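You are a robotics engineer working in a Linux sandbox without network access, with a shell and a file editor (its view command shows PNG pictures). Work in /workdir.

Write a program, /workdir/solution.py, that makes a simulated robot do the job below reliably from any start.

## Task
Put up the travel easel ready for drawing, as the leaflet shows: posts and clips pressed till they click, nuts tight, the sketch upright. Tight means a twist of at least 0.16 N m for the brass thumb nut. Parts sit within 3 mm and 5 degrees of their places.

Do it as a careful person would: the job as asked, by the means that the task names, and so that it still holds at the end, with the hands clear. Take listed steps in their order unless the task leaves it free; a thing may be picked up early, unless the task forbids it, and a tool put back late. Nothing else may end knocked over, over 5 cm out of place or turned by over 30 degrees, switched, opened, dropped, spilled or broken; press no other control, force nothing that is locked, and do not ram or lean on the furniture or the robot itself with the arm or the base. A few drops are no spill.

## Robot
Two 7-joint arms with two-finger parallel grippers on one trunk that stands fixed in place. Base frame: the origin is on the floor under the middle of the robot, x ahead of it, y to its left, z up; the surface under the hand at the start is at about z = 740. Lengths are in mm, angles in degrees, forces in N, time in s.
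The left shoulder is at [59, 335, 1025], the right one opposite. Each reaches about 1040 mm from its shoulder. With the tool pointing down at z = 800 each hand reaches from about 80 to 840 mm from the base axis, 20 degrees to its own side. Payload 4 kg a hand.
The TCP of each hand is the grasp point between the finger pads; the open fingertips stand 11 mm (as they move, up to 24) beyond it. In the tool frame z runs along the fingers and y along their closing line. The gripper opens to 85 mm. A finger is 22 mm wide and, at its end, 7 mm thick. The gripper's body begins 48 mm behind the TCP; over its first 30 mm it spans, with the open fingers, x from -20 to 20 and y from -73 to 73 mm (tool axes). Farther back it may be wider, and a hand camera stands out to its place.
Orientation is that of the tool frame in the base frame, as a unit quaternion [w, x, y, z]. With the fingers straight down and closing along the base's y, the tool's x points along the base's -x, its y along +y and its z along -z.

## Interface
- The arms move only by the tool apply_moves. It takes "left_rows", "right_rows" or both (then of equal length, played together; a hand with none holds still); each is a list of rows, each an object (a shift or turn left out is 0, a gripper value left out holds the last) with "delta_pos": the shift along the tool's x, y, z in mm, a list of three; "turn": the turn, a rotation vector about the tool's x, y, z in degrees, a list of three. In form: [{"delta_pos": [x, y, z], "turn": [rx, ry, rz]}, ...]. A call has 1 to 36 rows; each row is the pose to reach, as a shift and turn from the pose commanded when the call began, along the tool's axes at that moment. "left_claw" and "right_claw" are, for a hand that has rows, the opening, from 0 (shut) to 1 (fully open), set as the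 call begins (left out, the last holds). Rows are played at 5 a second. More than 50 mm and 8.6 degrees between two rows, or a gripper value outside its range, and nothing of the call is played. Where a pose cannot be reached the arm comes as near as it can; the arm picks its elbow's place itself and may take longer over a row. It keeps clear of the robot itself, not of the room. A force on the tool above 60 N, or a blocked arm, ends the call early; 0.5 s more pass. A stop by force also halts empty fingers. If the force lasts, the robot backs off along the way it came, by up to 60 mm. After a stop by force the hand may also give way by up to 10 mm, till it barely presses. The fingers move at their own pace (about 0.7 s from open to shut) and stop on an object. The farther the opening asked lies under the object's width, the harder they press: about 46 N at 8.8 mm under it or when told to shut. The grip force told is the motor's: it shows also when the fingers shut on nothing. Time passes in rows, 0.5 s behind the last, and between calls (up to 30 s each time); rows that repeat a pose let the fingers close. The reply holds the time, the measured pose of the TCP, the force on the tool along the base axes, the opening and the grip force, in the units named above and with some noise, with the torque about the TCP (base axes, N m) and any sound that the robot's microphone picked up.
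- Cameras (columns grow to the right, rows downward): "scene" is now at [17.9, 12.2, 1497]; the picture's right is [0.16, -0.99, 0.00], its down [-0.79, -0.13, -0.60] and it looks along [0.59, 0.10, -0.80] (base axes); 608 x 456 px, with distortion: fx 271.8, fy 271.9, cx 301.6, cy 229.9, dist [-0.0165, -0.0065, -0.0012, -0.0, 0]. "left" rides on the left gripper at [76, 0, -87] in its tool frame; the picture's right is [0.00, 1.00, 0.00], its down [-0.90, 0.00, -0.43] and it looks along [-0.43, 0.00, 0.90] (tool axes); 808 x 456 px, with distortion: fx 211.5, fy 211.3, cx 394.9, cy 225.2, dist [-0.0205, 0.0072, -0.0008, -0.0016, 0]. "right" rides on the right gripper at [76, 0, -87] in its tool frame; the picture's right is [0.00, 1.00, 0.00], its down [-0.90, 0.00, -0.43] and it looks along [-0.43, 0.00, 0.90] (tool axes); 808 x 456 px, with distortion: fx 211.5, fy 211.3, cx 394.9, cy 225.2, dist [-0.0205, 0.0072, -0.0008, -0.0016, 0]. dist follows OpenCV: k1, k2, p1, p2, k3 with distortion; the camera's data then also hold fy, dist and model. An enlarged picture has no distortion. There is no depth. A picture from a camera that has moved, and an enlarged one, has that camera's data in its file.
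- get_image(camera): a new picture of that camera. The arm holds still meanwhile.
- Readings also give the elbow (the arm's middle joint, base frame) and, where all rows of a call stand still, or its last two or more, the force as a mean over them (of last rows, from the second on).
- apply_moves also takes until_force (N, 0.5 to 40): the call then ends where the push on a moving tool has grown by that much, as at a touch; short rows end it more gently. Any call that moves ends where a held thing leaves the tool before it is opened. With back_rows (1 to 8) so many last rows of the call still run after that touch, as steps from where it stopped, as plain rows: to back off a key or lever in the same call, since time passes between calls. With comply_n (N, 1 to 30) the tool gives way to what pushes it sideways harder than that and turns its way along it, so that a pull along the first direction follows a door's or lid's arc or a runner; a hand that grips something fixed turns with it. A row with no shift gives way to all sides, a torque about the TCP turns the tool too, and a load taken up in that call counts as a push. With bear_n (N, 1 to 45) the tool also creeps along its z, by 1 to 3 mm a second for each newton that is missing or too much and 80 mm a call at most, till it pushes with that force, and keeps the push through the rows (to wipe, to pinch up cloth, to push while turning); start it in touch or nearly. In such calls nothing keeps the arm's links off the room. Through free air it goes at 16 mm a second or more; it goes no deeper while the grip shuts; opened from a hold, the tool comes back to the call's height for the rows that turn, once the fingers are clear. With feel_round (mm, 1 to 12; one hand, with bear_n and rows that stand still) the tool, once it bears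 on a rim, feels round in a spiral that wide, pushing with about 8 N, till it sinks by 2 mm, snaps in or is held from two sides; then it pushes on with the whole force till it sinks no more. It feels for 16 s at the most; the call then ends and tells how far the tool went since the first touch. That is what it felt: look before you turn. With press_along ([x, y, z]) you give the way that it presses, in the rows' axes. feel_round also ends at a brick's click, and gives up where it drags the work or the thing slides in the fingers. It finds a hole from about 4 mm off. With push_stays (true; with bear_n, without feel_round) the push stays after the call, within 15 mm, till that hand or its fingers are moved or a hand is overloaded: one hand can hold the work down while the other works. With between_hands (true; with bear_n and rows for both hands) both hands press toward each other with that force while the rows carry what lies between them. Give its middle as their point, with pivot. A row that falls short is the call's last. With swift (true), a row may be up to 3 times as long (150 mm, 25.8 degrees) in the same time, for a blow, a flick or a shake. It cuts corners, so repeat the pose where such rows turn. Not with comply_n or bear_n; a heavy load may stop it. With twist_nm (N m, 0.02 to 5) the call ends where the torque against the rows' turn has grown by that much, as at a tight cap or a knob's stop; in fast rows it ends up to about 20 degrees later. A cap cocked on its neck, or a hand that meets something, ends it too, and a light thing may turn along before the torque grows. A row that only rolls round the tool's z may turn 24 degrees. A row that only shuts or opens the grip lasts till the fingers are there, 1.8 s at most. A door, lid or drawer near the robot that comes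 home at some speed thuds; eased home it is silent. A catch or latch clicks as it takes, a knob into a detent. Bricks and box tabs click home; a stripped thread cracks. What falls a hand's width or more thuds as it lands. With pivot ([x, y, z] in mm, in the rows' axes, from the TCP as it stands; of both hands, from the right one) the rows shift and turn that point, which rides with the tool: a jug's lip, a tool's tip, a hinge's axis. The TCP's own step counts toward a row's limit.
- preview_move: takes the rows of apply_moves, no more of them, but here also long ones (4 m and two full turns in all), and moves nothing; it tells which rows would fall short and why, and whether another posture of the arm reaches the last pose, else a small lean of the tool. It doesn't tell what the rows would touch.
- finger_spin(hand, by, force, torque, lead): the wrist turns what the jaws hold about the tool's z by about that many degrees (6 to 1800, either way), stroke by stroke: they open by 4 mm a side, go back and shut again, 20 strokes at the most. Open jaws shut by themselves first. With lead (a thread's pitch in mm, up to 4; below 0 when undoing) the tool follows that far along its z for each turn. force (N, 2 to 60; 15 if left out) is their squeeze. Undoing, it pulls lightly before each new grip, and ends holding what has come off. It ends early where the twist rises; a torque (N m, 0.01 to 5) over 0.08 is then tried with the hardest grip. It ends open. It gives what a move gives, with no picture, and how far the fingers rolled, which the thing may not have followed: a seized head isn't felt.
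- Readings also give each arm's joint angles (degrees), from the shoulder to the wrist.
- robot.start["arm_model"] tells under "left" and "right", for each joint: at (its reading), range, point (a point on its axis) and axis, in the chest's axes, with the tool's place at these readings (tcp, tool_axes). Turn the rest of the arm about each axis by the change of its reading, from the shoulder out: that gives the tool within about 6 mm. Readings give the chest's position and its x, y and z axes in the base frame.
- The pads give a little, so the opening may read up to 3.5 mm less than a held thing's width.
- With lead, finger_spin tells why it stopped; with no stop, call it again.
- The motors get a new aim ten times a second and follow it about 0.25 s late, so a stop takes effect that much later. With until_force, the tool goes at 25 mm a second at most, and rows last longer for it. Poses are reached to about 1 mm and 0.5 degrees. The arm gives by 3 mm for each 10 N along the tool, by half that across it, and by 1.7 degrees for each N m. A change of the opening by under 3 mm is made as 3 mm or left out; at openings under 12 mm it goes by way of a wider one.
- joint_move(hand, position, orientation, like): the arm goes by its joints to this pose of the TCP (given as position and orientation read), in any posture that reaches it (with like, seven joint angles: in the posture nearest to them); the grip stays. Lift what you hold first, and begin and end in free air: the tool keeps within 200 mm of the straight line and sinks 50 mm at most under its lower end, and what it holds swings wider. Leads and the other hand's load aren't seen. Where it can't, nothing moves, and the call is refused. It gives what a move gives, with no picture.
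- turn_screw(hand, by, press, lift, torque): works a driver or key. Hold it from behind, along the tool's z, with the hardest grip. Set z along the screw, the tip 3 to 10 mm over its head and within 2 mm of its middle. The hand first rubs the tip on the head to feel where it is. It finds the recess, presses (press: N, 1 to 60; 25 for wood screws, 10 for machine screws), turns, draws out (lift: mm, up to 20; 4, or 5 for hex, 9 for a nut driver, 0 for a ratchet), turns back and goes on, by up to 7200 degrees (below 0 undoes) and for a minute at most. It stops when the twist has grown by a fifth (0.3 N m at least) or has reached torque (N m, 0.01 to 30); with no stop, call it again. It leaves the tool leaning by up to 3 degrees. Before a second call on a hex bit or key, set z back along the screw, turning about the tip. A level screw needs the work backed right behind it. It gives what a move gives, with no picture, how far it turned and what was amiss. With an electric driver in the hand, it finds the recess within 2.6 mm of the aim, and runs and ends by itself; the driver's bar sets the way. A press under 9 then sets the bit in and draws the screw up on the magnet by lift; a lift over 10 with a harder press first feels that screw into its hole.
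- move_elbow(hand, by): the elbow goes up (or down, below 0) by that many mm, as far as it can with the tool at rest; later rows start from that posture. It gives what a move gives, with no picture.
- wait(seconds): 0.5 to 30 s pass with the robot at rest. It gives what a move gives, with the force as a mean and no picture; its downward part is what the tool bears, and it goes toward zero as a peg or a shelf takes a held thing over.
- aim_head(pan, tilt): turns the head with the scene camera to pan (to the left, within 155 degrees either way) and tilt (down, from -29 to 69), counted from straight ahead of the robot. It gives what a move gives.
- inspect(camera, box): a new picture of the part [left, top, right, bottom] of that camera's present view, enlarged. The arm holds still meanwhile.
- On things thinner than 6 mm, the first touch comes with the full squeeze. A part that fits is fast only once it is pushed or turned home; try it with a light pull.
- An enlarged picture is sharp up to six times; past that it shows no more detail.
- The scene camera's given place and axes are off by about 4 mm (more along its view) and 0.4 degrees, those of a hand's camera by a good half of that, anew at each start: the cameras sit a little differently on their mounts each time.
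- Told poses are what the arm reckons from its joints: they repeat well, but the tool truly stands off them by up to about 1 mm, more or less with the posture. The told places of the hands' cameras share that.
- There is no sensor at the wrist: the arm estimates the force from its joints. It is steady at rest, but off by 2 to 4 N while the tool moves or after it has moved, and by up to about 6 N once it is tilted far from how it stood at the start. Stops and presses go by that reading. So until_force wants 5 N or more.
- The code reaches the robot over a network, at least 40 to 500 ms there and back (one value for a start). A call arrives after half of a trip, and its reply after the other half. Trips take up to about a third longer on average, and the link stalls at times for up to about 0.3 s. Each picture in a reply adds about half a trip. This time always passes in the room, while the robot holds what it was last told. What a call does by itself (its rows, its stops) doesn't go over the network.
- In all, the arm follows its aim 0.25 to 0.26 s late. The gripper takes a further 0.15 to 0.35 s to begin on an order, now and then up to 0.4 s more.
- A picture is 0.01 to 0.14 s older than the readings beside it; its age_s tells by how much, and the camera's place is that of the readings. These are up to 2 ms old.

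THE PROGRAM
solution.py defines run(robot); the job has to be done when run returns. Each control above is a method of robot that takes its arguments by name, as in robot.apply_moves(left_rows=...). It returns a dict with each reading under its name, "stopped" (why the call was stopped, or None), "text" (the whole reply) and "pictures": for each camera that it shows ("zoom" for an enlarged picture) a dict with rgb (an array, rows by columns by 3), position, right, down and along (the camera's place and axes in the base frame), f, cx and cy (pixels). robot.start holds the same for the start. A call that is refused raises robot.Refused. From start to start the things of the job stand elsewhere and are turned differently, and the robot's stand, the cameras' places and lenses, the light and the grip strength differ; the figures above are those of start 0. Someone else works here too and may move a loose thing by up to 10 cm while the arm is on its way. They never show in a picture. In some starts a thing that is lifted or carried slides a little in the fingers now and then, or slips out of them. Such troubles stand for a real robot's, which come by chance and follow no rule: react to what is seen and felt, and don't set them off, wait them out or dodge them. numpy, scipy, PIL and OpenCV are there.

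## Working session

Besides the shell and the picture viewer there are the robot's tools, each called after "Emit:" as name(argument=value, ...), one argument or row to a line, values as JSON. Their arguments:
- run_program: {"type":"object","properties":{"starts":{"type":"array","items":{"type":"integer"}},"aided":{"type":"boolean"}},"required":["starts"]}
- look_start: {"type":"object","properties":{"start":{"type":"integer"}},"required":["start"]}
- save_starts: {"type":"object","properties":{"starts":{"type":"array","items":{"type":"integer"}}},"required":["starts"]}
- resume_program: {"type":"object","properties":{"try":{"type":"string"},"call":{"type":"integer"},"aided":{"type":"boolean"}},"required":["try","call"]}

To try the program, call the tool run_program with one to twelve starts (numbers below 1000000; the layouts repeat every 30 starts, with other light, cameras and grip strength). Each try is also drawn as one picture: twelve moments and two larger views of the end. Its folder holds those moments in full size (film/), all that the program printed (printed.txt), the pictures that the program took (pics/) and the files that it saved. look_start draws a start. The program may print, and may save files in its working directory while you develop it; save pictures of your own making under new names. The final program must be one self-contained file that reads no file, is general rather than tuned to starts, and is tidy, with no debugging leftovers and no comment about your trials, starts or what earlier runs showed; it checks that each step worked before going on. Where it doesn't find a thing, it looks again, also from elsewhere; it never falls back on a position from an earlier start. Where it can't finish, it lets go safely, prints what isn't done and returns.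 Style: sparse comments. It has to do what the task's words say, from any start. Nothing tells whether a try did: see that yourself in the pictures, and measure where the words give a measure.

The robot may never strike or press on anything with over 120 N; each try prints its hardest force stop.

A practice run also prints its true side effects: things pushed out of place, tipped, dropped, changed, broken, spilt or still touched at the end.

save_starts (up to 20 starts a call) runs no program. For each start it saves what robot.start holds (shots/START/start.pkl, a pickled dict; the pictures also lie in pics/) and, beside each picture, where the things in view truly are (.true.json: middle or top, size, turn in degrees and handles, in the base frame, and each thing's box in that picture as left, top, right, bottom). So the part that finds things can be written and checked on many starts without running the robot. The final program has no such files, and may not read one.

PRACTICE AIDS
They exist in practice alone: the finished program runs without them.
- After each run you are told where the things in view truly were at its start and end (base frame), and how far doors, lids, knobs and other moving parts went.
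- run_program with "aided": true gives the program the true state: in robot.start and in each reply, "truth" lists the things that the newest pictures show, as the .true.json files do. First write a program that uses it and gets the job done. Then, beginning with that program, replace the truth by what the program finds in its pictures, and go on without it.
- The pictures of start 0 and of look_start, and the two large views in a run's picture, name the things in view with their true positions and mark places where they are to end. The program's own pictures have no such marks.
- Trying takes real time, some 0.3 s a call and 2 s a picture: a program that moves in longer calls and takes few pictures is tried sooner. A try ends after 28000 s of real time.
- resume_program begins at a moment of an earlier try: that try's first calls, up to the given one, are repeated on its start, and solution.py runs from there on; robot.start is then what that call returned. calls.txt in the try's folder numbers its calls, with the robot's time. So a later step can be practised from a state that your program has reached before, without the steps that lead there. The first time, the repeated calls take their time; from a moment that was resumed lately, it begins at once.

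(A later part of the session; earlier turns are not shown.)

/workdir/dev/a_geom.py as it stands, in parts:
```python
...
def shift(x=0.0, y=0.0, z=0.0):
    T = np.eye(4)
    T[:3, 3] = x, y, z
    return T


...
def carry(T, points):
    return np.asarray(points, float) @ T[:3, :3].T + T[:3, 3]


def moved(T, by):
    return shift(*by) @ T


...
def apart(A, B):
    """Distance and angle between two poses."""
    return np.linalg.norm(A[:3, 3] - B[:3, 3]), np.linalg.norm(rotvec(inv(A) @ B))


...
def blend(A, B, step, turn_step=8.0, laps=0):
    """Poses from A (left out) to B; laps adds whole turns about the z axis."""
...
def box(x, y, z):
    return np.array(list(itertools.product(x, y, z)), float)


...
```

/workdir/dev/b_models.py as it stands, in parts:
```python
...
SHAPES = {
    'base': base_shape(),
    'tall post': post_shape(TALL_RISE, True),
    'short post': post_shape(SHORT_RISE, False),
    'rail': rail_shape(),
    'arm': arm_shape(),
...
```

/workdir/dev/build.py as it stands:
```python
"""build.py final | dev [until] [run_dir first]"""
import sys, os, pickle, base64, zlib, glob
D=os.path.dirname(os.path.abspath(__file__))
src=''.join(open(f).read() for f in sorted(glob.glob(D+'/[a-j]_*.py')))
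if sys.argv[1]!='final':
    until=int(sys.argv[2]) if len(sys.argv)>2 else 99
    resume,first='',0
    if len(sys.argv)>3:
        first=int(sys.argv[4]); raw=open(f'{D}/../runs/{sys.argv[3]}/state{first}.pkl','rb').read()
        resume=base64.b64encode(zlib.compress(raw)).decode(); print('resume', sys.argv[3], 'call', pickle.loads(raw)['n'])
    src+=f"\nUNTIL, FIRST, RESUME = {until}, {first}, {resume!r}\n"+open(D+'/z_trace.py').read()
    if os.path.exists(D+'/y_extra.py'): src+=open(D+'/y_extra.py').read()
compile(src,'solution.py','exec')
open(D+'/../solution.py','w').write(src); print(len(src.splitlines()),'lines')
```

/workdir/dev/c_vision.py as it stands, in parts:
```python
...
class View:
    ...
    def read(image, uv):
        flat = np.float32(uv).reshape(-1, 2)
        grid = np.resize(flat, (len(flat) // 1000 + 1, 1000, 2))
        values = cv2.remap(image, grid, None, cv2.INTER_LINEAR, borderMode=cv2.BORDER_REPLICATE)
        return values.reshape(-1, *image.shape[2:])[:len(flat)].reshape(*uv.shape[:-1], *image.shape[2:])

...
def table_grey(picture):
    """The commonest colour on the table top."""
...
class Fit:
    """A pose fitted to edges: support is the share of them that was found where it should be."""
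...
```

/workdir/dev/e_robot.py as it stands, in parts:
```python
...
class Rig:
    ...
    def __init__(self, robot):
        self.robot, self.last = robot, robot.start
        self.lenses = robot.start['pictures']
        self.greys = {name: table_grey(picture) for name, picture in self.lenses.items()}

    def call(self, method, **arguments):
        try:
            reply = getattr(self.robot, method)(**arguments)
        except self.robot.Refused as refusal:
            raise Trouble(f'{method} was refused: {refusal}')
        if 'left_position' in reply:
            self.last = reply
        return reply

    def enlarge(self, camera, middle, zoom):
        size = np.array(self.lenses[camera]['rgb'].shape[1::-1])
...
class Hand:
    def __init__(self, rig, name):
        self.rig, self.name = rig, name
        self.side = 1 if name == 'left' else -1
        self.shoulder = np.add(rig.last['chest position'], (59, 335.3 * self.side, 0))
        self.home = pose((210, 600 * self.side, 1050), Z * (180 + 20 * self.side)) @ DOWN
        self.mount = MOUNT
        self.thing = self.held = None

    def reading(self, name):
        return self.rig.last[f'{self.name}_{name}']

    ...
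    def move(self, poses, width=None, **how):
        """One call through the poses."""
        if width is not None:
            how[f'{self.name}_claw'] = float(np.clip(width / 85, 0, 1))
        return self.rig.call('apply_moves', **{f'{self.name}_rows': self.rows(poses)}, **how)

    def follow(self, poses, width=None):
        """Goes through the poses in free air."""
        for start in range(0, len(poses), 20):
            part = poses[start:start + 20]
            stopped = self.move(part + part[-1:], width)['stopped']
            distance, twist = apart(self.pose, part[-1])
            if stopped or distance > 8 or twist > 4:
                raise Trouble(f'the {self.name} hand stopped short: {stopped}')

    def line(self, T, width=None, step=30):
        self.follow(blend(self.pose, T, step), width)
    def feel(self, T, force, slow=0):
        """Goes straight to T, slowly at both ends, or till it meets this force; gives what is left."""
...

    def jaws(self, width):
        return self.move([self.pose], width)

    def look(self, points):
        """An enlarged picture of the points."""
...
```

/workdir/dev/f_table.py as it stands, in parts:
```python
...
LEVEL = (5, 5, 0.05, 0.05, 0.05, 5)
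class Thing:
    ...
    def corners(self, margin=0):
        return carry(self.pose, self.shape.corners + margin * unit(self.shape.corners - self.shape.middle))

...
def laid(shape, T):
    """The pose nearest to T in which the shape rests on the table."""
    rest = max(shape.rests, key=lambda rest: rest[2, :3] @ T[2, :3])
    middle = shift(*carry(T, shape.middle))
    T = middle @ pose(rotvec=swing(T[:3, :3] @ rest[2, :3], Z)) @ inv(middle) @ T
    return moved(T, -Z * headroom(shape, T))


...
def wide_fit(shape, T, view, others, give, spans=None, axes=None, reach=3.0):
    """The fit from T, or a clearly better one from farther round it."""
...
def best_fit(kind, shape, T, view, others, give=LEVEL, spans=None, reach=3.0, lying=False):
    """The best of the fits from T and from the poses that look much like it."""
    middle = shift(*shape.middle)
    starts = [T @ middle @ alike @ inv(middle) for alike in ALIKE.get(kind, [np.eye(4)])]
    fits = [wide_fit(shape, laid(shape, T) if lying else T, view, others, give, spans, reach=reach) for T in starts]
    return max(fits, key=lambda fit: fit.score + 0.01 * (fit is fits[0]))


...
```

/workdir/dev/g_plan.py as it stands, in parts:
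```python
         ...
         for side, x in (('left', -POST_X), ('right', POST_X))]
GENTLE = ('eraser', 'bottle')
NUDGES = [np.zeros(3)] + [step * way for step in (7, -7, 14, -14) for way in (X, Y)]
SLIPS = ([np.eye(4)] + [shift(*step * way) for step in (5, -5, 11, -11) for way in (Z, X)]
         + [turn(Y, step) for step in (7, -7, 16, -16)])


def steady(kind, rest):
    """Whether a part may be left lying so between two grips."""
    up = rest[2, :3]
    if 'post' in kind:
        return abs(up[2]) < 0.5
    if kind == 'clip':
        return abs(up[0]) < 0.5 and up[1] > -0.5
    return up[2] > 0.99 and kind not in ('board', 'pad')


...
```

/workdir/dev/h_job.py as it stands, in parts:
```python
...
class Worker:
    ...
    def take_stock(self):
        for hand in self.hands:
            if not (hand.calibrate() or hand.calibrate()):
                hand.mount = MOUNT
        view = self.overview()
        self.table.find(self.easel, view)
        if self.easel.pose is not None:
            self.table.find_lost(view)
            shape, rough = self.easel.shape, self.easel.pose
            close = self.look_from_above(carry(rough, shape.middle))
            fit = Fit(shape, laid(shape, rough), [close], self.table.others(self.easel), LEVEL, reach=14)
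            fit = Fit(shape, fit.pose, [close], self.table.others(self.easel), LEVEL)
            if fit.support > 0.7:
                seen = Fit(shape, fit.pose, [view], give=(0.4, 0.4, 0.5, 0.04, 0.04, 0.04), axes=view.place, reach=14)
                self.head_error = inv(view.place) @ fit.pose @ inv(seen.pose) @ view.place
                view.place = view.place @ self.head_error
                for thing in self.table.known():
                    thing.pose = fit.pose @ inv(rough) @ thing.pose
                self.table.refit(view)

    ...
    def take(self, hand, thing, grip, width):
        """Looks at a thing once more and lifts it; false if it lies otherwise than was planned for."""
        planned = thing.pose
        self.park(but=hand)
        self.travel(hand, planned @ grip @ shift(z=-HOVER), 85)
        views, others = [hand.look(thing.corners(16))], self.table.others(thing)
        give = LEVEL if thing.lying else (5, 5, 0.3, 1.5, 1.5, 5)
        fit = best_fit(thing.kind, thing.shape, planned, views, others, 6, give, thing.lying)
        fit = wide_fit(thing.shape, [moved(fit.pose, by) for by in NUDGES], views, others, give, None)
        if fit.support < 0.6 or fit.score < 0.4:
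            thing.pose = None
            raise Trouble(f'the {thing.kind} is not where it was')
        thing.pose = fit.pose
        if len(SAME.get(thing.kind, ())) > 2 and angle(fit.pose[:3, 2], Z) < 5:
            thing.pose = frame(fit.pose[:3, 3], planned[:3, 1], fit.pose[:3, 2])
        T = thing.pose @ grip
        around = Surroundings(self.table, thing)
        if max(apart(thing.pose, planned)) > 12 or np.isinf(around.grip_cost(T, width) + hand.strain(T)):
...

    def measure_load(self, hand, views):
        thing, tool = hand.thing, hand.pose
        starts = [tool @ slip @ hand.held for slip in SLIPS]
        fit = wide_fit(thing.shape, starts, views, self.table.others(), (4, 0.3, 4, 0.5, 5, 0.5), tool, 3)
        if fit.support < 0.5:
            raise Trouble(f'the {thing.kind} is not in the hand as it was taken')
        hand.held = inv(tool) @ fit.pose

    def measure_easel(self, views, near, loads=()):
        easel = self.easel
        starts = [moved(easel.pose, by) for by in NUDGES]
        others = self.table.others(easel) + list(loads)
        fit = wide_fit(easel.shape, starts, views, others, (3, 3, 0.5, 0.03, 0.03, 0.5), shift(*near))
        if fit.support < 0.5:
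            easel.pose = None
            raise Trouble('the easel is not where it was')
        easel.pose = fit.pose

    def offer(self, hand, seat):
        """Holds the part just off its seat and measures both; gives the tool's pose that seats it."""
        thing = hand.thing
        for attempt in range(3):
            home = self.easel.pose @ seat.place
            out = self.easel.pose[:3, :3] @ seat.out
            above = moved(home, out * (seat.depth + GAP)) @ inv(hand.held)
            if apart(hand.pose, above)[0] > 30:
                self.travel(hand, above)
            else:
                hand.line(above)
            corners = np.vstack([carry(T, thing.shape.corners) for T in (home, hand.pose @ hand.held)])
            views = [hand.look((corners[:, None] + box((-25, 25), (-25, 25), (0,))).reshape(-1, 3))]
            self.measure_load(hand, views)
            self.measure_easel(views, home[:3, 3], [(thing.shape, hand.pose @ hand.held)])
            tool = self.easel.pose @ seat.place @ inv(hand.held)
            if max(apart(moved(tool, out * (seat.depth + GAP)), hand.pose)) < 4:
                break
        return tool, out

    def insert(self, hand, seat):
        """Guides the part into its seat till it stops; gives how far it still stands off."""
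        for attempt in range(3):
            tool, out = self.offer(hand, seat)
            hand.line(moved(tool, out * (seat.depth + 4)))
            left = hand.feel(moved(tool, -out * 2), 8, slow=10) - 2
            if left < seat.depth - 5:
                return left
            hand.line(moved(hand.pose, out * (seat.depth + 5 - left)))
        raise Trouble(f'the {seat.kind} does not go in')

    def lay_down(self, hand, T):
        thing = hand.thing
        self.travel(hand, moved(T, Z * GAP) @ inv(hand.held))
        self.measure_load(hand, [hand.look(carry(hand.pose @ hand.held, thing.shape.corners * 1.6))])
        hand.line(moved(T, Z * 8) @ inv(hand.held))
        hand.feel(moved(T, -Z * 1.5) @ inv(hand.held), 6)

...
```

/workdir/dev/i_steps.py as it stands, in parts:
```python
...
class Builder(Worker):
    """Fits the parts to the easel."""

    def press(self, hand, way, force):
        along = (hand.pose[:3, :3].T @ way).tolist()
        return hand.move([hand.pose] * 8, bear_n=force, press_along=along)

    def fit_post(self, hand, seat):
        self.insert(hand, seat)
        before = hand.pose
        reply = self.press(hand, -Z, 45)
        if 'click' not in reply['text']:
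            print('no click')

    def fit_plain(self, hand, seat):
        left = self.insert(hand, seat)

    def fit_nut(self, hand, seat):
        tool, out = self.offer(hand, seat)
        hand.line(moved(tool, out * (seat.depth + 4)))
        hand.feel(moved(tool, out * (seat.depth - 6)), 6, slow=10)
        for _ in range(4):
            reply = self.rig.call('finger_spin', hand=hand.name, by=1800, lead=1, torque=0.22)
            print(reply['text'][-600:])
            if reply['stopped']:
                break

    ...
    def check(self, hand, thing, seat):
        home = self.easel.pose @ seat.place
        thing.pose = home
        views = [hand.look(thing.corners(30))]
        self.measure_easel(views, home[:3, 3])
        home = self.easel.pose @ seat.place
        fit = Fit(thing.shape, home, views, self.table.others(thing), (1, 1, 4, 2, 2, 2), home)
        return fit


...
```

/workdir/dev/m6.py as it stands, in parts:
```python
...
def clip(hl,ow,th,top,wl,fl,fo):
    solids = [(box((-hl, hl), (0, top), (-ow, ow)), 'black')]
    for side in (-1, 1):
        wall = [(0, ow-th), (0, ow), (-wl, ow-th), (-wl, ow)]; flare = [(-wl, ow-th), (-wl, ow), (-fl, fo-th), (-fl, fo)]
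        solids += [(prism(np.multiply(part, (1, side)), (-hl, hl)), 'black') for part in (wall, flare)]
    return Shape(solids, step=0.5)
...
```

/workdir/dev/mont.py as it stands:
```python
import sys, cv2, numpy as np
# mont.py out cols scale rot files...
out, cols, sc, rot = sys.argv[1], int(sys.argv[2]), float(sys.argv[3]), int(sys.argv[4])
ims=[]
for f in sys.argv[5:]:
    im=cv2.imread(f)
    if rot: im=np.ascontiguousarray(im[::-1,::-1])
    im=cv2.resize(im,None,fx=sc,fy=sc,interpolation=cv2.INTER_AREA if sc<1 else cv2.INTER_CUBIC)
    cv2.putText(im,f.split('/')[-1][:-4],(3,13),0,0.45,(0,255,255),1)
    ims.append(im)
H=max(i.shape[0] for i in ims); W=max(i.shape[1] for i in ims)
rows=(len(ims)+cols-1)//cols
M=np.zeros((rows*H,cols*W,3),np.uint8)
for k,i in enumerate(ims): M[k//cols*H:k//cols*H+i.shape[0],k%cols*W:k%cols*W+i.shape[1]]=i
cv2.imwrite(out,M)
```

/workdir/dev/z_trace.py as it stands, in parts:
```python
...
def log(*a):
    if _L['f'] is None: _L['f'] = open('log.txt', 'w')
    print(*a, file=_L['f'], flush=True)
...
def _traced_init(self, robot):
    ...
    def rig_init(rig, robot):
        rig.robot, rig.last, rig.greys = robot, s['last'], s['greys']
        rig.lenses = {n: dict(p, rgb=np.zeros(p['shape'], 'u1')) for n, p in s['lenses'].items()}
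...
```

View /tmp/a.png

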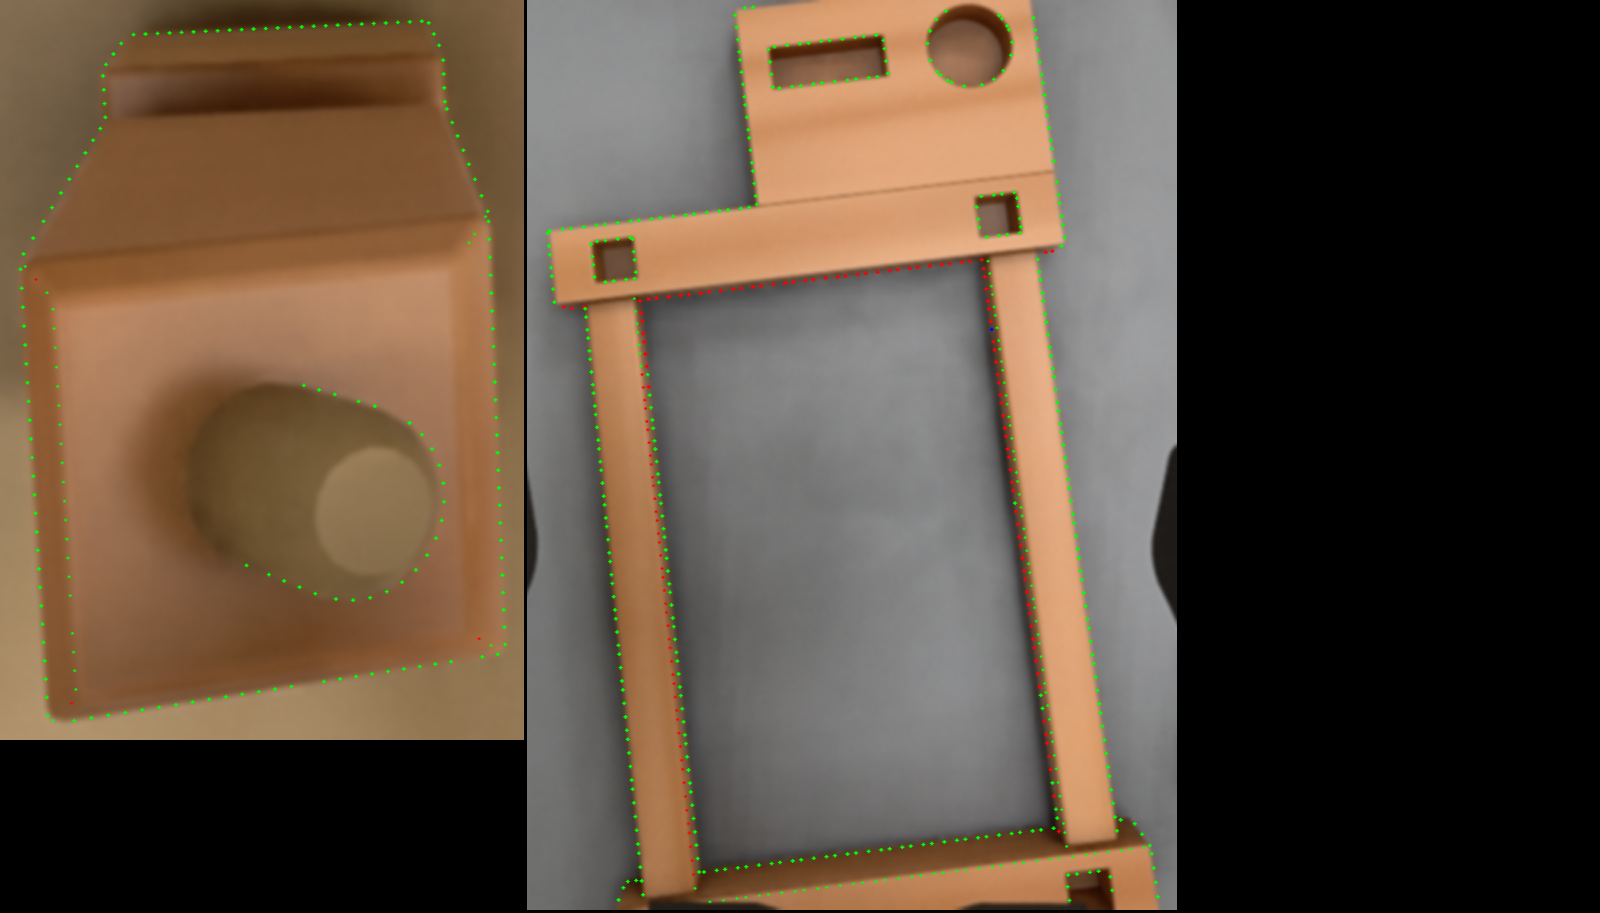

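```bash
cd /workdir/dev; python3 - <<'E'
s=open('h_job.py').read()
s=s.replace("""            fit = Fit(shape, laid(shape, rough), [close], self.table.others(self.easel), LEVEL, reach=14)
            fit = Fit(shape, fit.pose, [close], self.table.others(self.easel), LEVEL)
            if fit.support > 0.7:""","""            fit = wide_fit(shape, laid(shape, rough), close, self.table.others(self.easel), LEVEL, (18, 18, 0, 0, 0, 2))
            if fit.support > 0.6:""")
s=s.replace("""        views, others = [hand.look(thing.corners(16))], self.table.others(thing)
        give = LEVEL if thing.lying else (5, 5, 0.3, 1.5, 1.5, 5)
        fit = best_fit(thing.kind, thing.shape, planned, views, others, 6, give, thing.lying)
        fit = wide_fit(thing.shape, [moved(fit.pose, by) for by in NUDGES], views, others, give, None)
""","""        view, others = hand.look(thing.corners(16)), self.table.others(thing, thing.carrier)
        give = LEVEL if thing.lying else (5, 5, 0.5, 1.5, 1.5, 5)
        fit = best_fit(thing.kind, thing.shape, planned, view, others, give, (16, 16, 0, 0, 0, 10), 3, thing.lying)
""")
s=s.replace("""    def measure_load(self, hand, views):
        thing, tool = hand.thing, hand.pose
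        starts = [tool @ slip @ hand.held for slip in SLIPS]
        fit = wide_fit(thing.shape, starts, views, self.table.others(), (4, 0.3, 4, 0.5, 5, 0.5), tool, 3)
""","""    def measure_load(self, hand, view):
        thing, tool = hand.thing, hand.pose
        fit = wide_fit(thing.shape, tool @ hand.held, view, self.table.others(),
                       (4, 0.3, 4, 0.5, 5, 0.5), (9, 0, 9, 0, 15, 0), tool)
""")
s=s.replace("""    def measure_easel(self, views, near, loads=()):
        easel = self.easel
        starts = [moved(easel.pose, by) for by in NUDGES]
        others = self.table.others(easel) + list(loads)
        fit = wide_fit(easel.shape, starts, views, others, (3, 3, 0.5, 0.03, 0.03, 0.5), shift(*near))
""","""    def measure_easel(self, view, near, loads=()):
        easel = self.easel
        fit = wide_fit(easel.shape, laid(SHAPES['base'], easel.pose), view, self.table.others(easel) + list(loads),
                       (3, 3, 0.3, 0.03, 0.03, 0.5), (12, 12, 0, 0, 0, 2), shift(*near))
""")
s=s.replace("""            views = [hand.look((corners[:, None] + box((-25, 25), (-25, 25), (0,))).reshape(-1, 3))]
            self.measure_load(hand, views)
            self.measure_easel(views,""","""            view = hand.look((corners[:, None] + box((-25, 25), (-25, 25), (0,))).reshape(-1, 3))
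            self.measure_load(hand, view)
            self.measure_easel(view,""")
s=s.replace("self.measure_load(hand, [hand.look(carry(hand.pose @ hand.held, thing.shape.corners * 1.6))])","self.measure_load(hand, hand.look(carry(hand.pose @ hand.held, thing.shape.corners * 1.6)))")
open('h_job.py','w').write(s)
s=open('g_plan.py').read()
a=s.index('NUDGES'); b=s.index('\n\ndef steady')
s=s[:a]+s[b:]
s=s.replace("GENTLE = ('eraser', 'bottle')\n\n\n\n","GENTLE = ('eraser', 'bottle')\n\n\n")
open('g_plan.py','w').write(s)
s=open('i_steps.py').read()
s=s.replace("views = [hand.look(thing.corners(30))]","view = hand.look(thing.corners(30))").replace("self.measure_easel(views,","self.measure_easel(view,").replace("home, views, self","home, [view], self")
open('i_steps.py','w').write(s)
E
python3 build.py dev 4
```

```text
1624 lines
```

Emit:
run_program(
  starts=[1],
)

```text
start 1: the program ran to its end; ended at 83 s after 34 calls; force stops 0; side effects: none; picture: runs/012_start1/film.png
truly, at the start (base frame, mm): travel easel base middle [650.0, 108.0, 751.0], turned -83.0 degrees; easel cross rail middle [629.0, 322.0, 746.0], turned 0.0 degrees; sloping easel arm middle [654.0, -96.0, 762.0], turned -91.0 degrees; sloping easel arm middle [615.0, -354.0, 762.0], turned -157.0 degrees; easel ledge middle [714.0, 399.0, 752.0], turned -5.0 degrees; notched plywood board middle [597.0, 537.0, 824.0], turned -8.0 degrees; spiral drawing pad middle [588.0, 483.0, 820.0], turned -8.0 degrees; green drafting pencil middle [495.0, 162.0, 756.0], turned -104.0 degrees; blue gum eraser middle [441.0, -288.0, 753.0], turned -151.0 degrees; sealed sepia bottle middle [448.0, -159.0, 776.0], turned -24.0 degrees; short easel post middle [428.0,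 -8.0, 750.0], turned -45.0 degrees; short easel post middle [503.0, -298.0, 750.0], turned -118.0 degrees; tall easel post middle [608.0, -179.0, 804.0], turned -14.0 degrees; tall easel post middle [654.0, -191.0, 804.0], turned -104.0 degrees; brass thumb nut middle [497.0, -69.0, 746.0], turned -153.0 degrees; brass thumb nut middle [426.0, -85.0, 746.0], turned -165.0 degrees
truly, at the end (base frame, mm): travel easel base middle [650.0, 108.0, 751.0], turned -83.0 degrees; easel cross rail middle [629.0, 322.0, 746.0], turned 0.0 degrees; sloping easel arm middle [654.0, -96.0, 762.0], turned -91.0 degrees; sloping easel arm middle [615.0, -354.0, 762.0], turned -157.0 degrees; easel ledge middle [714.0, 399.0, 752.0], turned -5.0 degrees; notched plywood board middle [597.0, 537.0, 824.0], turned -8.0 degrees; spiral drawing pad middle [588.0, 483.0, 820.0], turned -8.0 degrees; green drafting pencil middle [495.0, 162.0, 756.0], turned -104.0 degrees; blue gum eraser middle [441.0, -288.0, 753.0], turned -151.0 degrees; sealed sepia bottle middle [448.0, -159.0, 776.0], turned -24.0 degrees; short easel post middle [428.0, -8.0, 750.0], turned -45.0 degrees; short easel post middle [503.0, -298.0, 750.0], turned -118.0 degrees; tall easel post middle [700.0, 266.0, 806.0], turned -83.0 degrees; tall easel post middle [654.0, -191.0, 804.0], turned -104.0 degrees; brass thumb nut middle [497.0, -69.0, 746.0], turned -153.0 degrees; brass thumb nut middle [426.0, -85.0, 746.0], turned -165.0 degrees
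no click
 1615, in run
    _run(robot)
    ~~~~^^^^^^^
  File "solution.py", line 1477, in run
    builder.put(seat)
    ~~~~~~~~~~~^^^^^^
  File "solution.py", line 1610, in _traced_put
    return _put(self, seat, *a, **k)
  File "solution.py", line 1560, in g
    r = f(self, *a, **k)
  File "solution.py", line 1459, in put
    thing = self.let_go(hand)
  File "solution.py", line 1560, in g
    r = f(self, *a, **k)
  File "solution.py", line 1411, in let_go
    hand.line(hand.within_reach(hand.pose @ shift(z=-HOVER)), step=15)
    ~~~~~~~~~^^^^^^^^^^^^^^^^^^^^^^^^^^^^^^^^^^^^^^^^^^^^^^^^^^^^^^^^^
  File "solution.py", line 850, in line
    self.follow(blend(self.pose, T, step), width)
    ~~~~~~~~~~~^^^^^^^^^^^^^^^^^^^^^^^^^^^^^^^^^^
  File "solution.py", line 847, in follow
    raise Trouble(f'the {self.name} hand stopped short: {stopped}')
<run_path>.Trouble: the left hand stopped short: None

on easel: 0, calls 34, real 74 s
```

```bash
cd /workdir/runs/012_start1; grep -A60 missing log.txt | grep -v "^  File\|^    [a-z~]" | cut -c1-330; python3 ../../dev/mont.py /tmp/a.png 2 1 0 $(ls v*.jpg | tail -n +4)
```

```text
missing []
   base [649. 107. 751.] -83
   leaflet [889.  11. 871.] -90
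   rack [591. 508. 754.] -7
   board [595. 536. 824.] -8
   pad [588. 483. 820.] -8
   holder [ 631. -186.  750.] -14
   tall post [ 608. -180.  804.] -16
   tall post [ 655. -192.  804.] -105
   cradle [492. 166. 748.] -103
   pencil [494. 161. 756.] -103
   ledge [712. 399. 752.] -5
   rail [628. 321. 746.] 0
   arm [ 616. -355.  762.] -157
   arm [654. -97. 762.] -91
   bottle [ 448. -160.  776.] 151
   eraser [ 441. -289.  753.] -62
   nut [497. -70. 746.] 50
   nut [426. -85. 746.] -129
   short post [427.  -9. 750.] 177
   short post [ 504. -299.  750.] 80
   clip [ 702. -389.  753.] 83
   clip [ 740. -287.  753.] -96
=== step 0 the left tall post call 19 real 51
> put the left tall post
   plan tall post at [ 608. -180.  760.] cost 0.4 0.1s [(0, 1, 'L', 15, 0.3, 0.1)]
   plan tall post at [ 655. -192.  760.] cost 2.5 0.1s [(0, 14, 'R', 0, 0.0, 0.0), (14, 1, 'L', 0, 0.0, 0.0)]
> take left tall post  
   #20 preview_move {'left_rows': 13}
   #21 apply_moves {'left_rows': 14, 'left_claw': 1.0} t57 p[586.7, -173.5, 903.4] F[-0.2, -0.5, 2.2] w85.2 g0.2 j7 -27.5
   #23 apply_moves {'left_rows': 5, 'left_claw': 0.35} t60 p[596.7, -176.2, 866.6] F[0.3, -1.2, 1.3] w30.4 g0.0 j7 -29.0
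   #24 apply_moves {'left_rows': 13, 'until_force': 9} t63 p[604.0, -178.0, 836.7] F[1.0, -0.7, 3.1] w30.4 g0.1 j7 -29.0
     feel left 0.7
   #25 apply_moves {'left_rows': 1, 'left_claw': 0.0} t65 p[604.0, -178.1, 836.9] F[1.0, -0.8, 3.3] w20.0 g36.2 j7 -29.0
   #26 apply_moves {'left_rows': 5} t66 p[603.7, -178.0, 872.1] F[1.1, 0.0, 1.5] w20.0 g36.8 j7 -28.9
     fits 0.99/0.97 0.65/0.80 0.66/0.81 0.39/0.56 0.43/0.46 0.62/0.81 0.63/0.80 0.36/0.62 0.52/0.67 0.64/0.80 0.67/0.80 0.48/0.59 0.34/0.64
     took True [-16.9  -0.1  76.1] r[-178.3   -0.1  -23.8]
> insert left the left tall post
   #27 preview_move {'left_rows': 15}
   #28 apply_moves {'left_rows': 16} t71 p[698.0, 269.1, 868.8] F[-0.7, -0.8, 2.0] w20.0 g36.9 j7 83.6
> measure_load left 
     fits 0.85/0.94 0.84/0.94 0.62/0.83 0.61/0.92
     held [-17.7  -0.4  77. ] r[-178.     0.1  -23.6]
> measure_easel   
     fits 0.98/0.92
     easel [644.7 143.3 739.5] r[  0.   -0.  -82.8]
   #30 apply_moves {'left_rows': 2} t73 p[697.7, 268.9, 859.4] F[1.8, -0.2, 1.7] w20.0 g37.1 j7 84.3
   #31 apply_moves {'left_rows': 14, 'until_force': 8} t76 p[698.0, 269.0, 840.5] F[-0.1, 0.0, 4.2] w20.0 g36.6 j7 84.3
     feel left 2.0
   #32 apply_moves {'left_rows': 8, 'bear_n': 45, 'press_along': [-0.26, -0.01, 0.96]} t79 p[699.3, 267.8, 822.0] F[-7.1, 0.7, 29.9] w20.0 g36.4 j7 85.2 | heard: snap
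> let_go left
   #33 apply_moves {'left_rows': 1, 'left_claw': 0.35} t81 p[699.3, 267.9, 821.9] F[0.5, -0.8, 2.4] w29.6 g0.0 j7 85.2
   #34 apply_moves {'left_rows': 6} t83 p[696.2, 286.8, 869.2] F[0.2, -0.7, 0.0] w29.6 g0.1 j7 85.0
! let_go: the left hand stopped short: None
! put: the left hand stopped short: None
Traceback (most recent call last):
```

View /tmp/a.png

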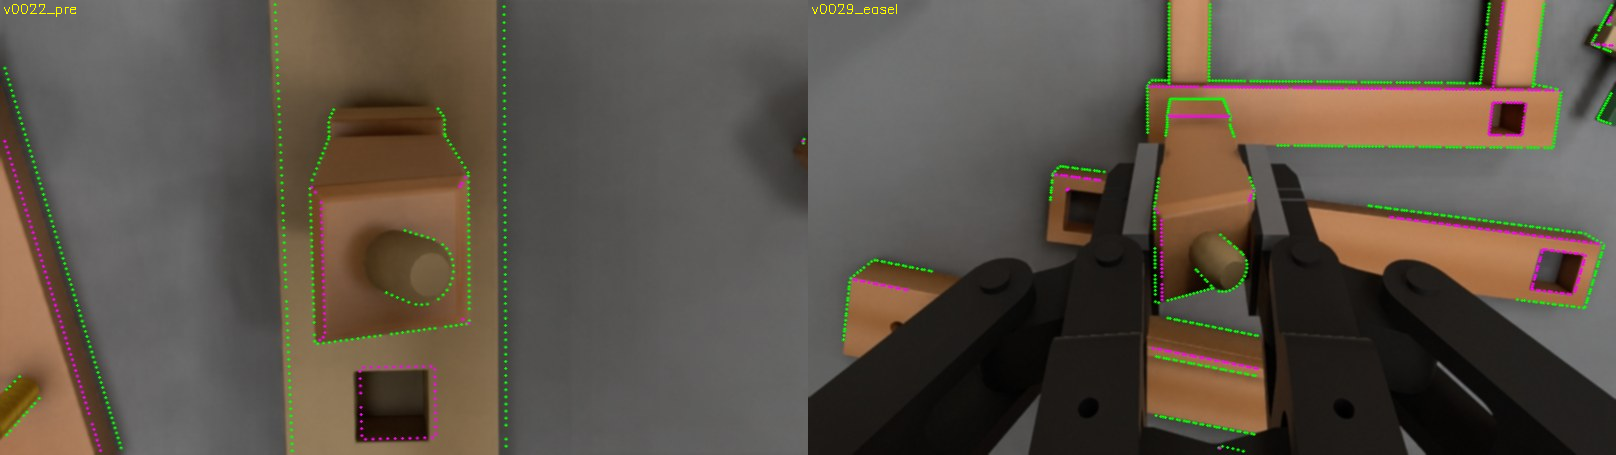

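```bash
cd /workdir/dev; cat > y_extra.py <<'E'
def run(robot):
    w = Builder(robot); w.rig.last = robot.start; h = w.hands[0]
    print(robot.start.keys())
    for f in (8, 12, 16, 20, 25):
        r = w.press(h, -Z, f)
        w.rig.call('wait', seconds=0.5); log(h.reading('position'), h.reading('wrist_force'))
        if 'snap' in r['text']: break
    h.move([h.pose]*2)
    h.move([moved(h.pose, Z*1.5)]*2)
    h.move([moved(h.pose, Z*1.5)]*2)
    h.move([moved(h.pose, -Z*2)]*2)
    h.jaws(30)
    h.move([h.pose]*2)
    h.move([moved(h.pose, Z*10)]*2)
    h.move([moved(h.pose, Z*20)]*2)
    print(r['text'])
E
cp ../runs/012_start1/state_end.pkl ../runs/012_start1/state0.pkl; python3 build.py dev 4 012_start1 0
```

```text
resume 012_start1 call 34
1640 lines
```

Emit:
resume_program(
  try="012_start1",
  call=31,
)

```text
start 1: the program ran to its end; ended at 101 s after 16 calls; force stops 0; side effects: none; picture: runs/013_start1/film.png
truly, at the start (base frame, mm): travel easel base middle [650.0, 108.0, 751.0], turned -83.0 degrees; easel cross rail middle [629.0, 322.0, 746.0], turned 0.0 degrees; sloping easel arm middle [654.0, -96.0, 762.0], turned -91.0 degrees; sloping easel arm middle [615.0, -354.0, 762.0], turned -157.0 degrees; easel ledge middle [714.0, 399.0, 752.0], turned -5.0 degrees; notched plywood board middle [597.0, 537.0, 824.0], turned -8.0 degrees; spiral drawing pad middle [588.0, 483.0, 820.0], turned -8.0 degrees; green drafting pencil middle [495.0, 162.0, 756.0], turned -104.0 degrees; blue gum eraser middle [441.0, -288.0, 753.0], turned -151.0 degrees; sealed sepia bottle middle [448.0, -159.0, 776.0], turned -24.0 degrees; short easel post middle [428.0, -8.0, 750.0], turned -45.0 degrees; short easel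 post middle [503.0, -298.0, 750.0], turned -118.0 degrees; tall easel post middle [608.0, -179.0, 804.0], turned -14.0 degrees; tall easel post middle [654.0, -191.0, 804.0], turned -104.0 degrees; brass thumb nut middle [497.0, -69.0, 746.0], turned -153.0 degrees; brass thumb nut middle [426.0, -85.0, 746.0], turned -165.0 degrees
truly, at the end (base frame, mm): travel easel base middle [650.0, 108.0, 751.0], turned -83.0 degrees; easel cross rail middle [629.0, 322.0, 746.0], turned 0.0 degrees; sloping easel arm middle [654.0, -96.0, 762.0], turned -91.0 degrees; sloping easel arm middle [615.0, -354.0, 762.0], turned -157.0 degrees; easel ledge middle [714.0, 399.0, 752.0], turned -5.0 degrees; notched plywood board middle [597.0, 537.0, 824.0], turned -8.0 degrees; spiral drawing pad middle [588.0, 483.0, 820.0], turned -8.0 degrees; green drafting pencil middle [495.0, 162.0, 756.0], turned -104.0 degrees; blue gum eraser middle [441.0, -288.0, 753.0], turned -151.0 degrees; sealed sepia bottle middle [448.0, -159.0, 776.0], turned -24.0 degrees; short easel post middle [428.0, -8.0, 750.0], turned -45.0 degrees; short easel post middle [503.0, -298.0, 750.0], turned -118.0 degrees; tall easel post middle [699.0, 266.0, 806.0], turned -83.0 degrees; tall easel post middle [654.0, -191.0, 804.0], turned -104.0 degrees; brass thumb nut middle [497.0, -69.0, 746.0], turned -153.0 degrees; brass thumb nut middle [426.0, -85.0, 746.0], turned -165.0 degrees
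dict_keys(['stopped', 'text', 'time_s', 'left_position', 'left_orientation', 'left_wrist_force', 'left_wrist_torque', 'left_width', 'left_gripper_force', 'left_joint angles', 'left_elbow', 'right_position', 'right_orientation', 'right_wrist_force', 'right_wrist_torque', 'right_width', 'right_gripper_force', 'right_joint angles', 'right_elbow', "left joints allow a turn about the tool's z of", 'chest position', 'chest axes', 'head pan, tilt', 'pictures', 'arm_model'])
time_s: 89.6
left_position: [698.1, 269.5, 839.2]
left_orientation: [0.089, 0.743, -0.656, 0.098]
left_wrist_force: [-6.7, 2.4, 20.3]
left_mean force: [-5.6, 2.02, 18.52]
left_wrist_torque: [0.09, 0.16, -0.03]
left_width: 20.0
left_gripper_force: 36.5
left_joint angles: [-8.1, 55.9, -14.4, 59.2, -3.7, 64.2, 84.5]
left_elbow: [402.9, 384.0, 1262.2]
right_position: [209.8, -599.9, 1050.0]
right_orientation: [-0.002, 0.985, -0.172, 0.0]
right_wrist_force: [0.8, 0.2, 0.7]
right_mean force: [0.8, 0.2, 0.69]
right_wrist_torque: [-0.13, 0.04, 0.03]
right_width: 85.2
right_gripper_force: 0.2
right_joint angles: [-70.5, 1.3, -9.5, 104.6, 0.2, 74.3, 41.1]
right_elbow: [58.1, -340.0, 1445.1]
left joints allow a turn about the tool's z of: [120.0, -290.0]
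chest position: [-0.8, -0.1, 1025.0]
chest axes: [[1.0, 0.0, 0.0006], [0.0, 1.0, 0.0001], [-0.0006, -0.0001, 1.0]]
head pan, tilt: [4.1, 53.0]
heard: snap
```

```bash
cd /workdir/runs/013_start1; cut -c1-260 log.txt; head -3 calls.txt; tail -3 calls.txt
```

```text
   #35 apply_moves {'left_rows': 8, 'bear_n': 8, 'press_along': [-0.26, -0.01, 0.96]} t79 p[698.3, 269.0, 840.3] F[-1.5, 0.2, 7.8] w20.0 g37.3 j7 84.3
   #36 wait {'seconds': 0.5}
[698.3, 269.0, 840.3] [-1.3, 0.3, 7.7]
   #37 apply_moves {'left_rows': 8, 'bear_n': 12, 'press_along': [-0.26, -0.01, 0.97]} t82 p[698.4, 269.0, 840.2] F[-2.7, 0.5, 11.7] w20.0 g37.3 j7 84.3
   #38 wait {'seconds': 0.5}
[698.4, 269.0, 840.2] [-2.6, 0.5, 11.8]
   #39 apply_moves {'left_rows': 8, 'bear_n': 16, 'press_along': [-0.26, -0.01, 0.97]} t86 p[698.7, 269.3, 840.2] F[-4.1, 0.7, 15.7] w20.0 g36.6 j7 84.3
   #40 wait {'seconds': 0.5}
[698.7, 269.3, 840.2] [-4.1, 0.8, 15.8]
   #41 apply_moves {'left_rows': 8, 'bear_n': 20, 'press_along': [-0.26, -0.01, 0.97]} t90 p[698.1, 269.5, 839.2] F[-6.7, 2.4, 20.3] w20.0 g36.5 j7 84.5 | heard: snap
   #42 wait {'seconds': 0.5}
[698.1, 269.5, 839.2] [-6.7, 2.5, 20.3]
   #43 apply_moves {'left_rows': 2} t92 p[698.1, 269.5, 839.2] F[-6.6, 2.4, 20.3] w20.0 g36.9 j7 84.5
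   #44 apply_moves {'left_rows': 2} t93 p[698.1, 269.5, 839.2] F[-5.7, 2.3, 17.5] w20.0 g36.4 j7 84.5
   #45 apply_moves {'left_rows': 2} t94 p[698.1, 269.5, 839.2] F[-5.2, 2.2, 16.2] w20.0 g37.2 j7 84.5
   #46 apply_moves {'left_rows': 2} t96 p[698.1, 269.5, 839.2] F[-6.2, 2.4, 19.0] w20.0 g36.8 j7 84.5
   #47 apply_moves {'left_rows': 1, 'left_claw': 0.35} t97 p[698.9, 269.6, 838.9] F[-0.3, 0.1, 1.1] w29.6 g0.1 j7 84.4
   #48 apply_moves {'left_rows': 2} t99 p[698.9, 269.6, 839.2] F[-0.3, 0.1, 1.1] w29.6 g0.1 j7 84.4
   #49 apply_moves {'left_rows': 2} t100 p[698.0, 268.7, 837.1] F[0.8, -0.4, 1.3] w29.6 g0.1 j7 84.4
   #50 apply_moves {'left_rows': 2} t101 p[698.6, 268.5, 856.9] F[-0.6, -0.8, 0.0] w29.6 g0.1 j7 83.9
1 0.4 s inspect
2 0.9 s inspect
3 1.4 s preview_move
45 98.6 s apply_moves
46 99.8 s apply_moves
47 101.0 s apply_moves
```

```bash
cd /workdir/dev; rm y_extra.py
python3 - <<'E'
s=open('e_robot.py').read()
s=s.replace("""        self.greys = {name: table_grey(picture) for name, picture in self.lenses.items()}
""","""        self.greys = {name: table_grey(picture) for name, picture in self.lenses.items()}
        self.clicks = 0
""")
s=s.replace("""            self.last = reply
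        return reply
""","""            self.last = reply
        self.clicks += any('heard' in line and ('snap' in line or 'click' in line) for line in reply['text'].splitlines())
        return reply
""")
s=s.replace("""        self.thing = self.held = None

""","""        self.thing = self.held = None
        self.idle_force = np.zeros(3)

""")
s=s.replace("""            stopped = self.move(part + part[-1:], width)['stopped']
            distance, twist = apart(self.pose, part[-1])
""","""            stopped = self.move(part + part[-1:], width)['stopped']
            if not stopped and 2.5 < apart(self.pose, part[-1])[0] < 30:
                stopped = self.move(blend(self.pose, part[-1], 10) + part[-1:])['stopped']
            self.idle_force = np.array(self.reading('wrist_force'))
            distance, twist = apart(self.pose, part[-1])
""")
s=s.replace("""    def jaws(self, width):""","""    def press(self, way, force, rows=6):
        \"\"\"Pushes along a direction with this force, and keeps the push; gives how far it went.\"\"\"
        start = self.pose
        self.move([start] * rows, bear_n=float(np.clip(force - self.idle_force @ way, 1, 45)),
                  press_along=(way @ start[:3, :3]).tolist())
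        return (self.pose - start)[:3, 3] @ way

    def jaws(self, width):""")
open('e_robot.py','w').write(s)
s=open('h_job.py').read()
s=s.replace("""            left = hand.feel(moved(tool, -out * 2), 8, slow=10) - 2
""","""            past = 2 if seat.name else -3
            left = hand.feel(moved(tool, -out * past), 8, slow=10) - past
""")
open('h_job.py','w').write(s)
s=open('i_steps.py').read()
a=s.index("    def press("); b=s.index("    def fit_plain")
s=s[:a]+'''    def fit_post(self, hand, seat):
        clicks = self.rig.clicks
        left = self.insert(hand, seat)
        for force in (17, 25, 33, 42):
            if self.rig.clicks == clicks and left > -4:
                left -= hand.press(-Z, force)
        hand.press(-Z, 1.5)
        if self.rig.clicks == clicks:
            print('no click')

'''+s[b:]
s=s.replace("print(reply['text'][-600:])\n            ","")
open('i_steps.py','w').write(s)
s=open('z_trace.py').read()
s=s.replace("rig.robot, rig.last, rig.greys = robot, s['last'], s['greys']","rig.robot, rig.last, rig.greys, rig.clicks = robot, s['last'], s['greys'], 0")
open('z_trace.py','w').write(s)
E
cat > lg.sh <<'E'
#!/bin/bash
# lg.sh run [from-pattern] : compact log
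cd /workdir/runs/$1; awk -v p="${2:-=== step}" 'index($0,p){f=1} f' log.txt | grep -v "^  File\|^    [a-z~_]\|preview_move {'[a-z_]*': [0-9]*}$" | sed "s/apply_moves //; s/'//g; s/left_rows: /L/; s/right_rows: /R/; s/left_claw/claw/; s/right_claw/claw/" | cut -c1-${3:-230}
E
chmod +x lg.sh; python3 build.py dev 10 012_start1 0; cp ../runs/011_start1/state0.pkl /dev/null; python3 build.py dev 10
```

```text
resume 012_start1 call 34
1636 lines
1636 lines
```

Emit:
run_program(
  starts=[1],
)

```text
start 1: the program ran to its end; ended at 240 s after 118 calls; force stops 0; side effects: ez post1 is still touched; picture: runs/014_start1/film.png
truly, at the start (base frame, mm): travel easel base middle [650.0, 108.0, 751.0], turned -83.0 degrees; easel cross rail middle [629.0, 322.0, 746.0], turned 0.0 degrees; sloping easel arm middle [654.0, -96.0, 762.0], turned -91.0 degrees; sloping easel arm middle [615.0, -354.0, 762.0], turned -157.0 degrees; easel ledge middle [714.0, 399.0, 752.0], turned -5.0 degrees; notched plywood board middle [597.0, 537.0, 824.0], turned -8.0 degrees; spiral drawing pad middle [588.0, 483.0, 820.0], turned -8.0 degrees; green drafting pencil middle [495.0, 162.0, 756.0], turned -104.0 degrees; blue gum eraser middle [441.0, -288.0, 753.0], turned -151.0 degrees; sealed sepia bottle middle [448.0, -159.0, 776.0], turned -24.0 degrees; short easel post middle [428.0, -8.0, 750.0], turned -45.0 degrees; short easel post middle [503.0, -298.0, 750.0], turned -118.0 degrees; tall easel post middle [608.0, -179.0, 804.0], turned -14.0 degrees; tall easel post middle [654.0, -191.0, 804.0], turned -104.0 degrees; brass thumb nut middle [497.0, -69.0, 746.0], turned -153.0 degrees; brass thumb nut middle [426.0, -85.0, 746.0],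 turned -165.0 degrees
truly, at the end (base frame, mm): travel easel base middle [649.0, 107.0, 751.0], turned -83.0 degrees; easel cross rail middle [629.0, 322.0, 746.0], turned 0.0 degrees; sloping easel arm middle [654.0, -96.0, 762.0], turned -91.0 degrees; sloping easel arm middle [615.0, -354.0, 762.0], turned -157.0 degrees; easel ledge middle [714.0, 399.0, 752.0], turned -5.0 degrees; notched plywood board middle [597.0, 537.0, 824.0], turned -8.0 degrees; spiral drawing pad middle [588.0, 483.0, 820.0], turned -8.0 degrees; green drafting pencil middle [495.0, 162.0, 756.0], turned -104.0 degrees; blue gum eraser middle [441.0, -288.0, 753.0], turned -151.0 degrees; sealed sepia bottle middle [448.0, -159.0, 776.0], turned -24.0 degrees; short easel post middle [564.0, 249.0, 774.0], turned -82.0 degrees; short easel post middle [591.0, 19.0, 798.0], turned -85.0 degrees; tall easel post middle [699.0, 265.0, 806.0], turned -83.0 degrees; tall easel post middle [726.0, 37.0, 806.0], turned -83.0 degrees; brass thumb nut middle [497.0, -69.0, 746.0], turned -153.0 degrees; brass thumb nut middle [426.0, -85.0, 746.0], turned -165.0 degrees
Traceback (most recent call last):
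  File "solution.py", line 1627, in run
    _run(robot)
    ~~~~^^^^^^^
  File "solution.py", line 1489, in run
    builder.put(seat)
    ~~~~~~~~~~~^^^^^^
  File "solution.py", line 1622, in _traced_put
    return _put(self, seat, *a, **k)
  File "solution.py", line 1572, in g
    r = f(self, *a, **k)
  File "solution.py", line 1470, in put
    getattr(self, f'fit_{kind}', self.fit_plain)(hand, seat)
    ~~~~~~~~~~~~~~~~~~~~~~~~~~~~~~~~~~~~~~~~~~~~^^^^^^^^^^^^
  File "solution.py", line 1447, in fit_post
    left = self.insert(hand, seat)
  File "solution.py", line 1572, in g
    r = f(self, *a, **k)
  File "solution.py", line 1411, in insert
    raise Trouble(f'the {seat.kind} does not go in')
<run_path>.Trouble: the short post does not go in

on easel: 3, calls 118, real 202 s
```

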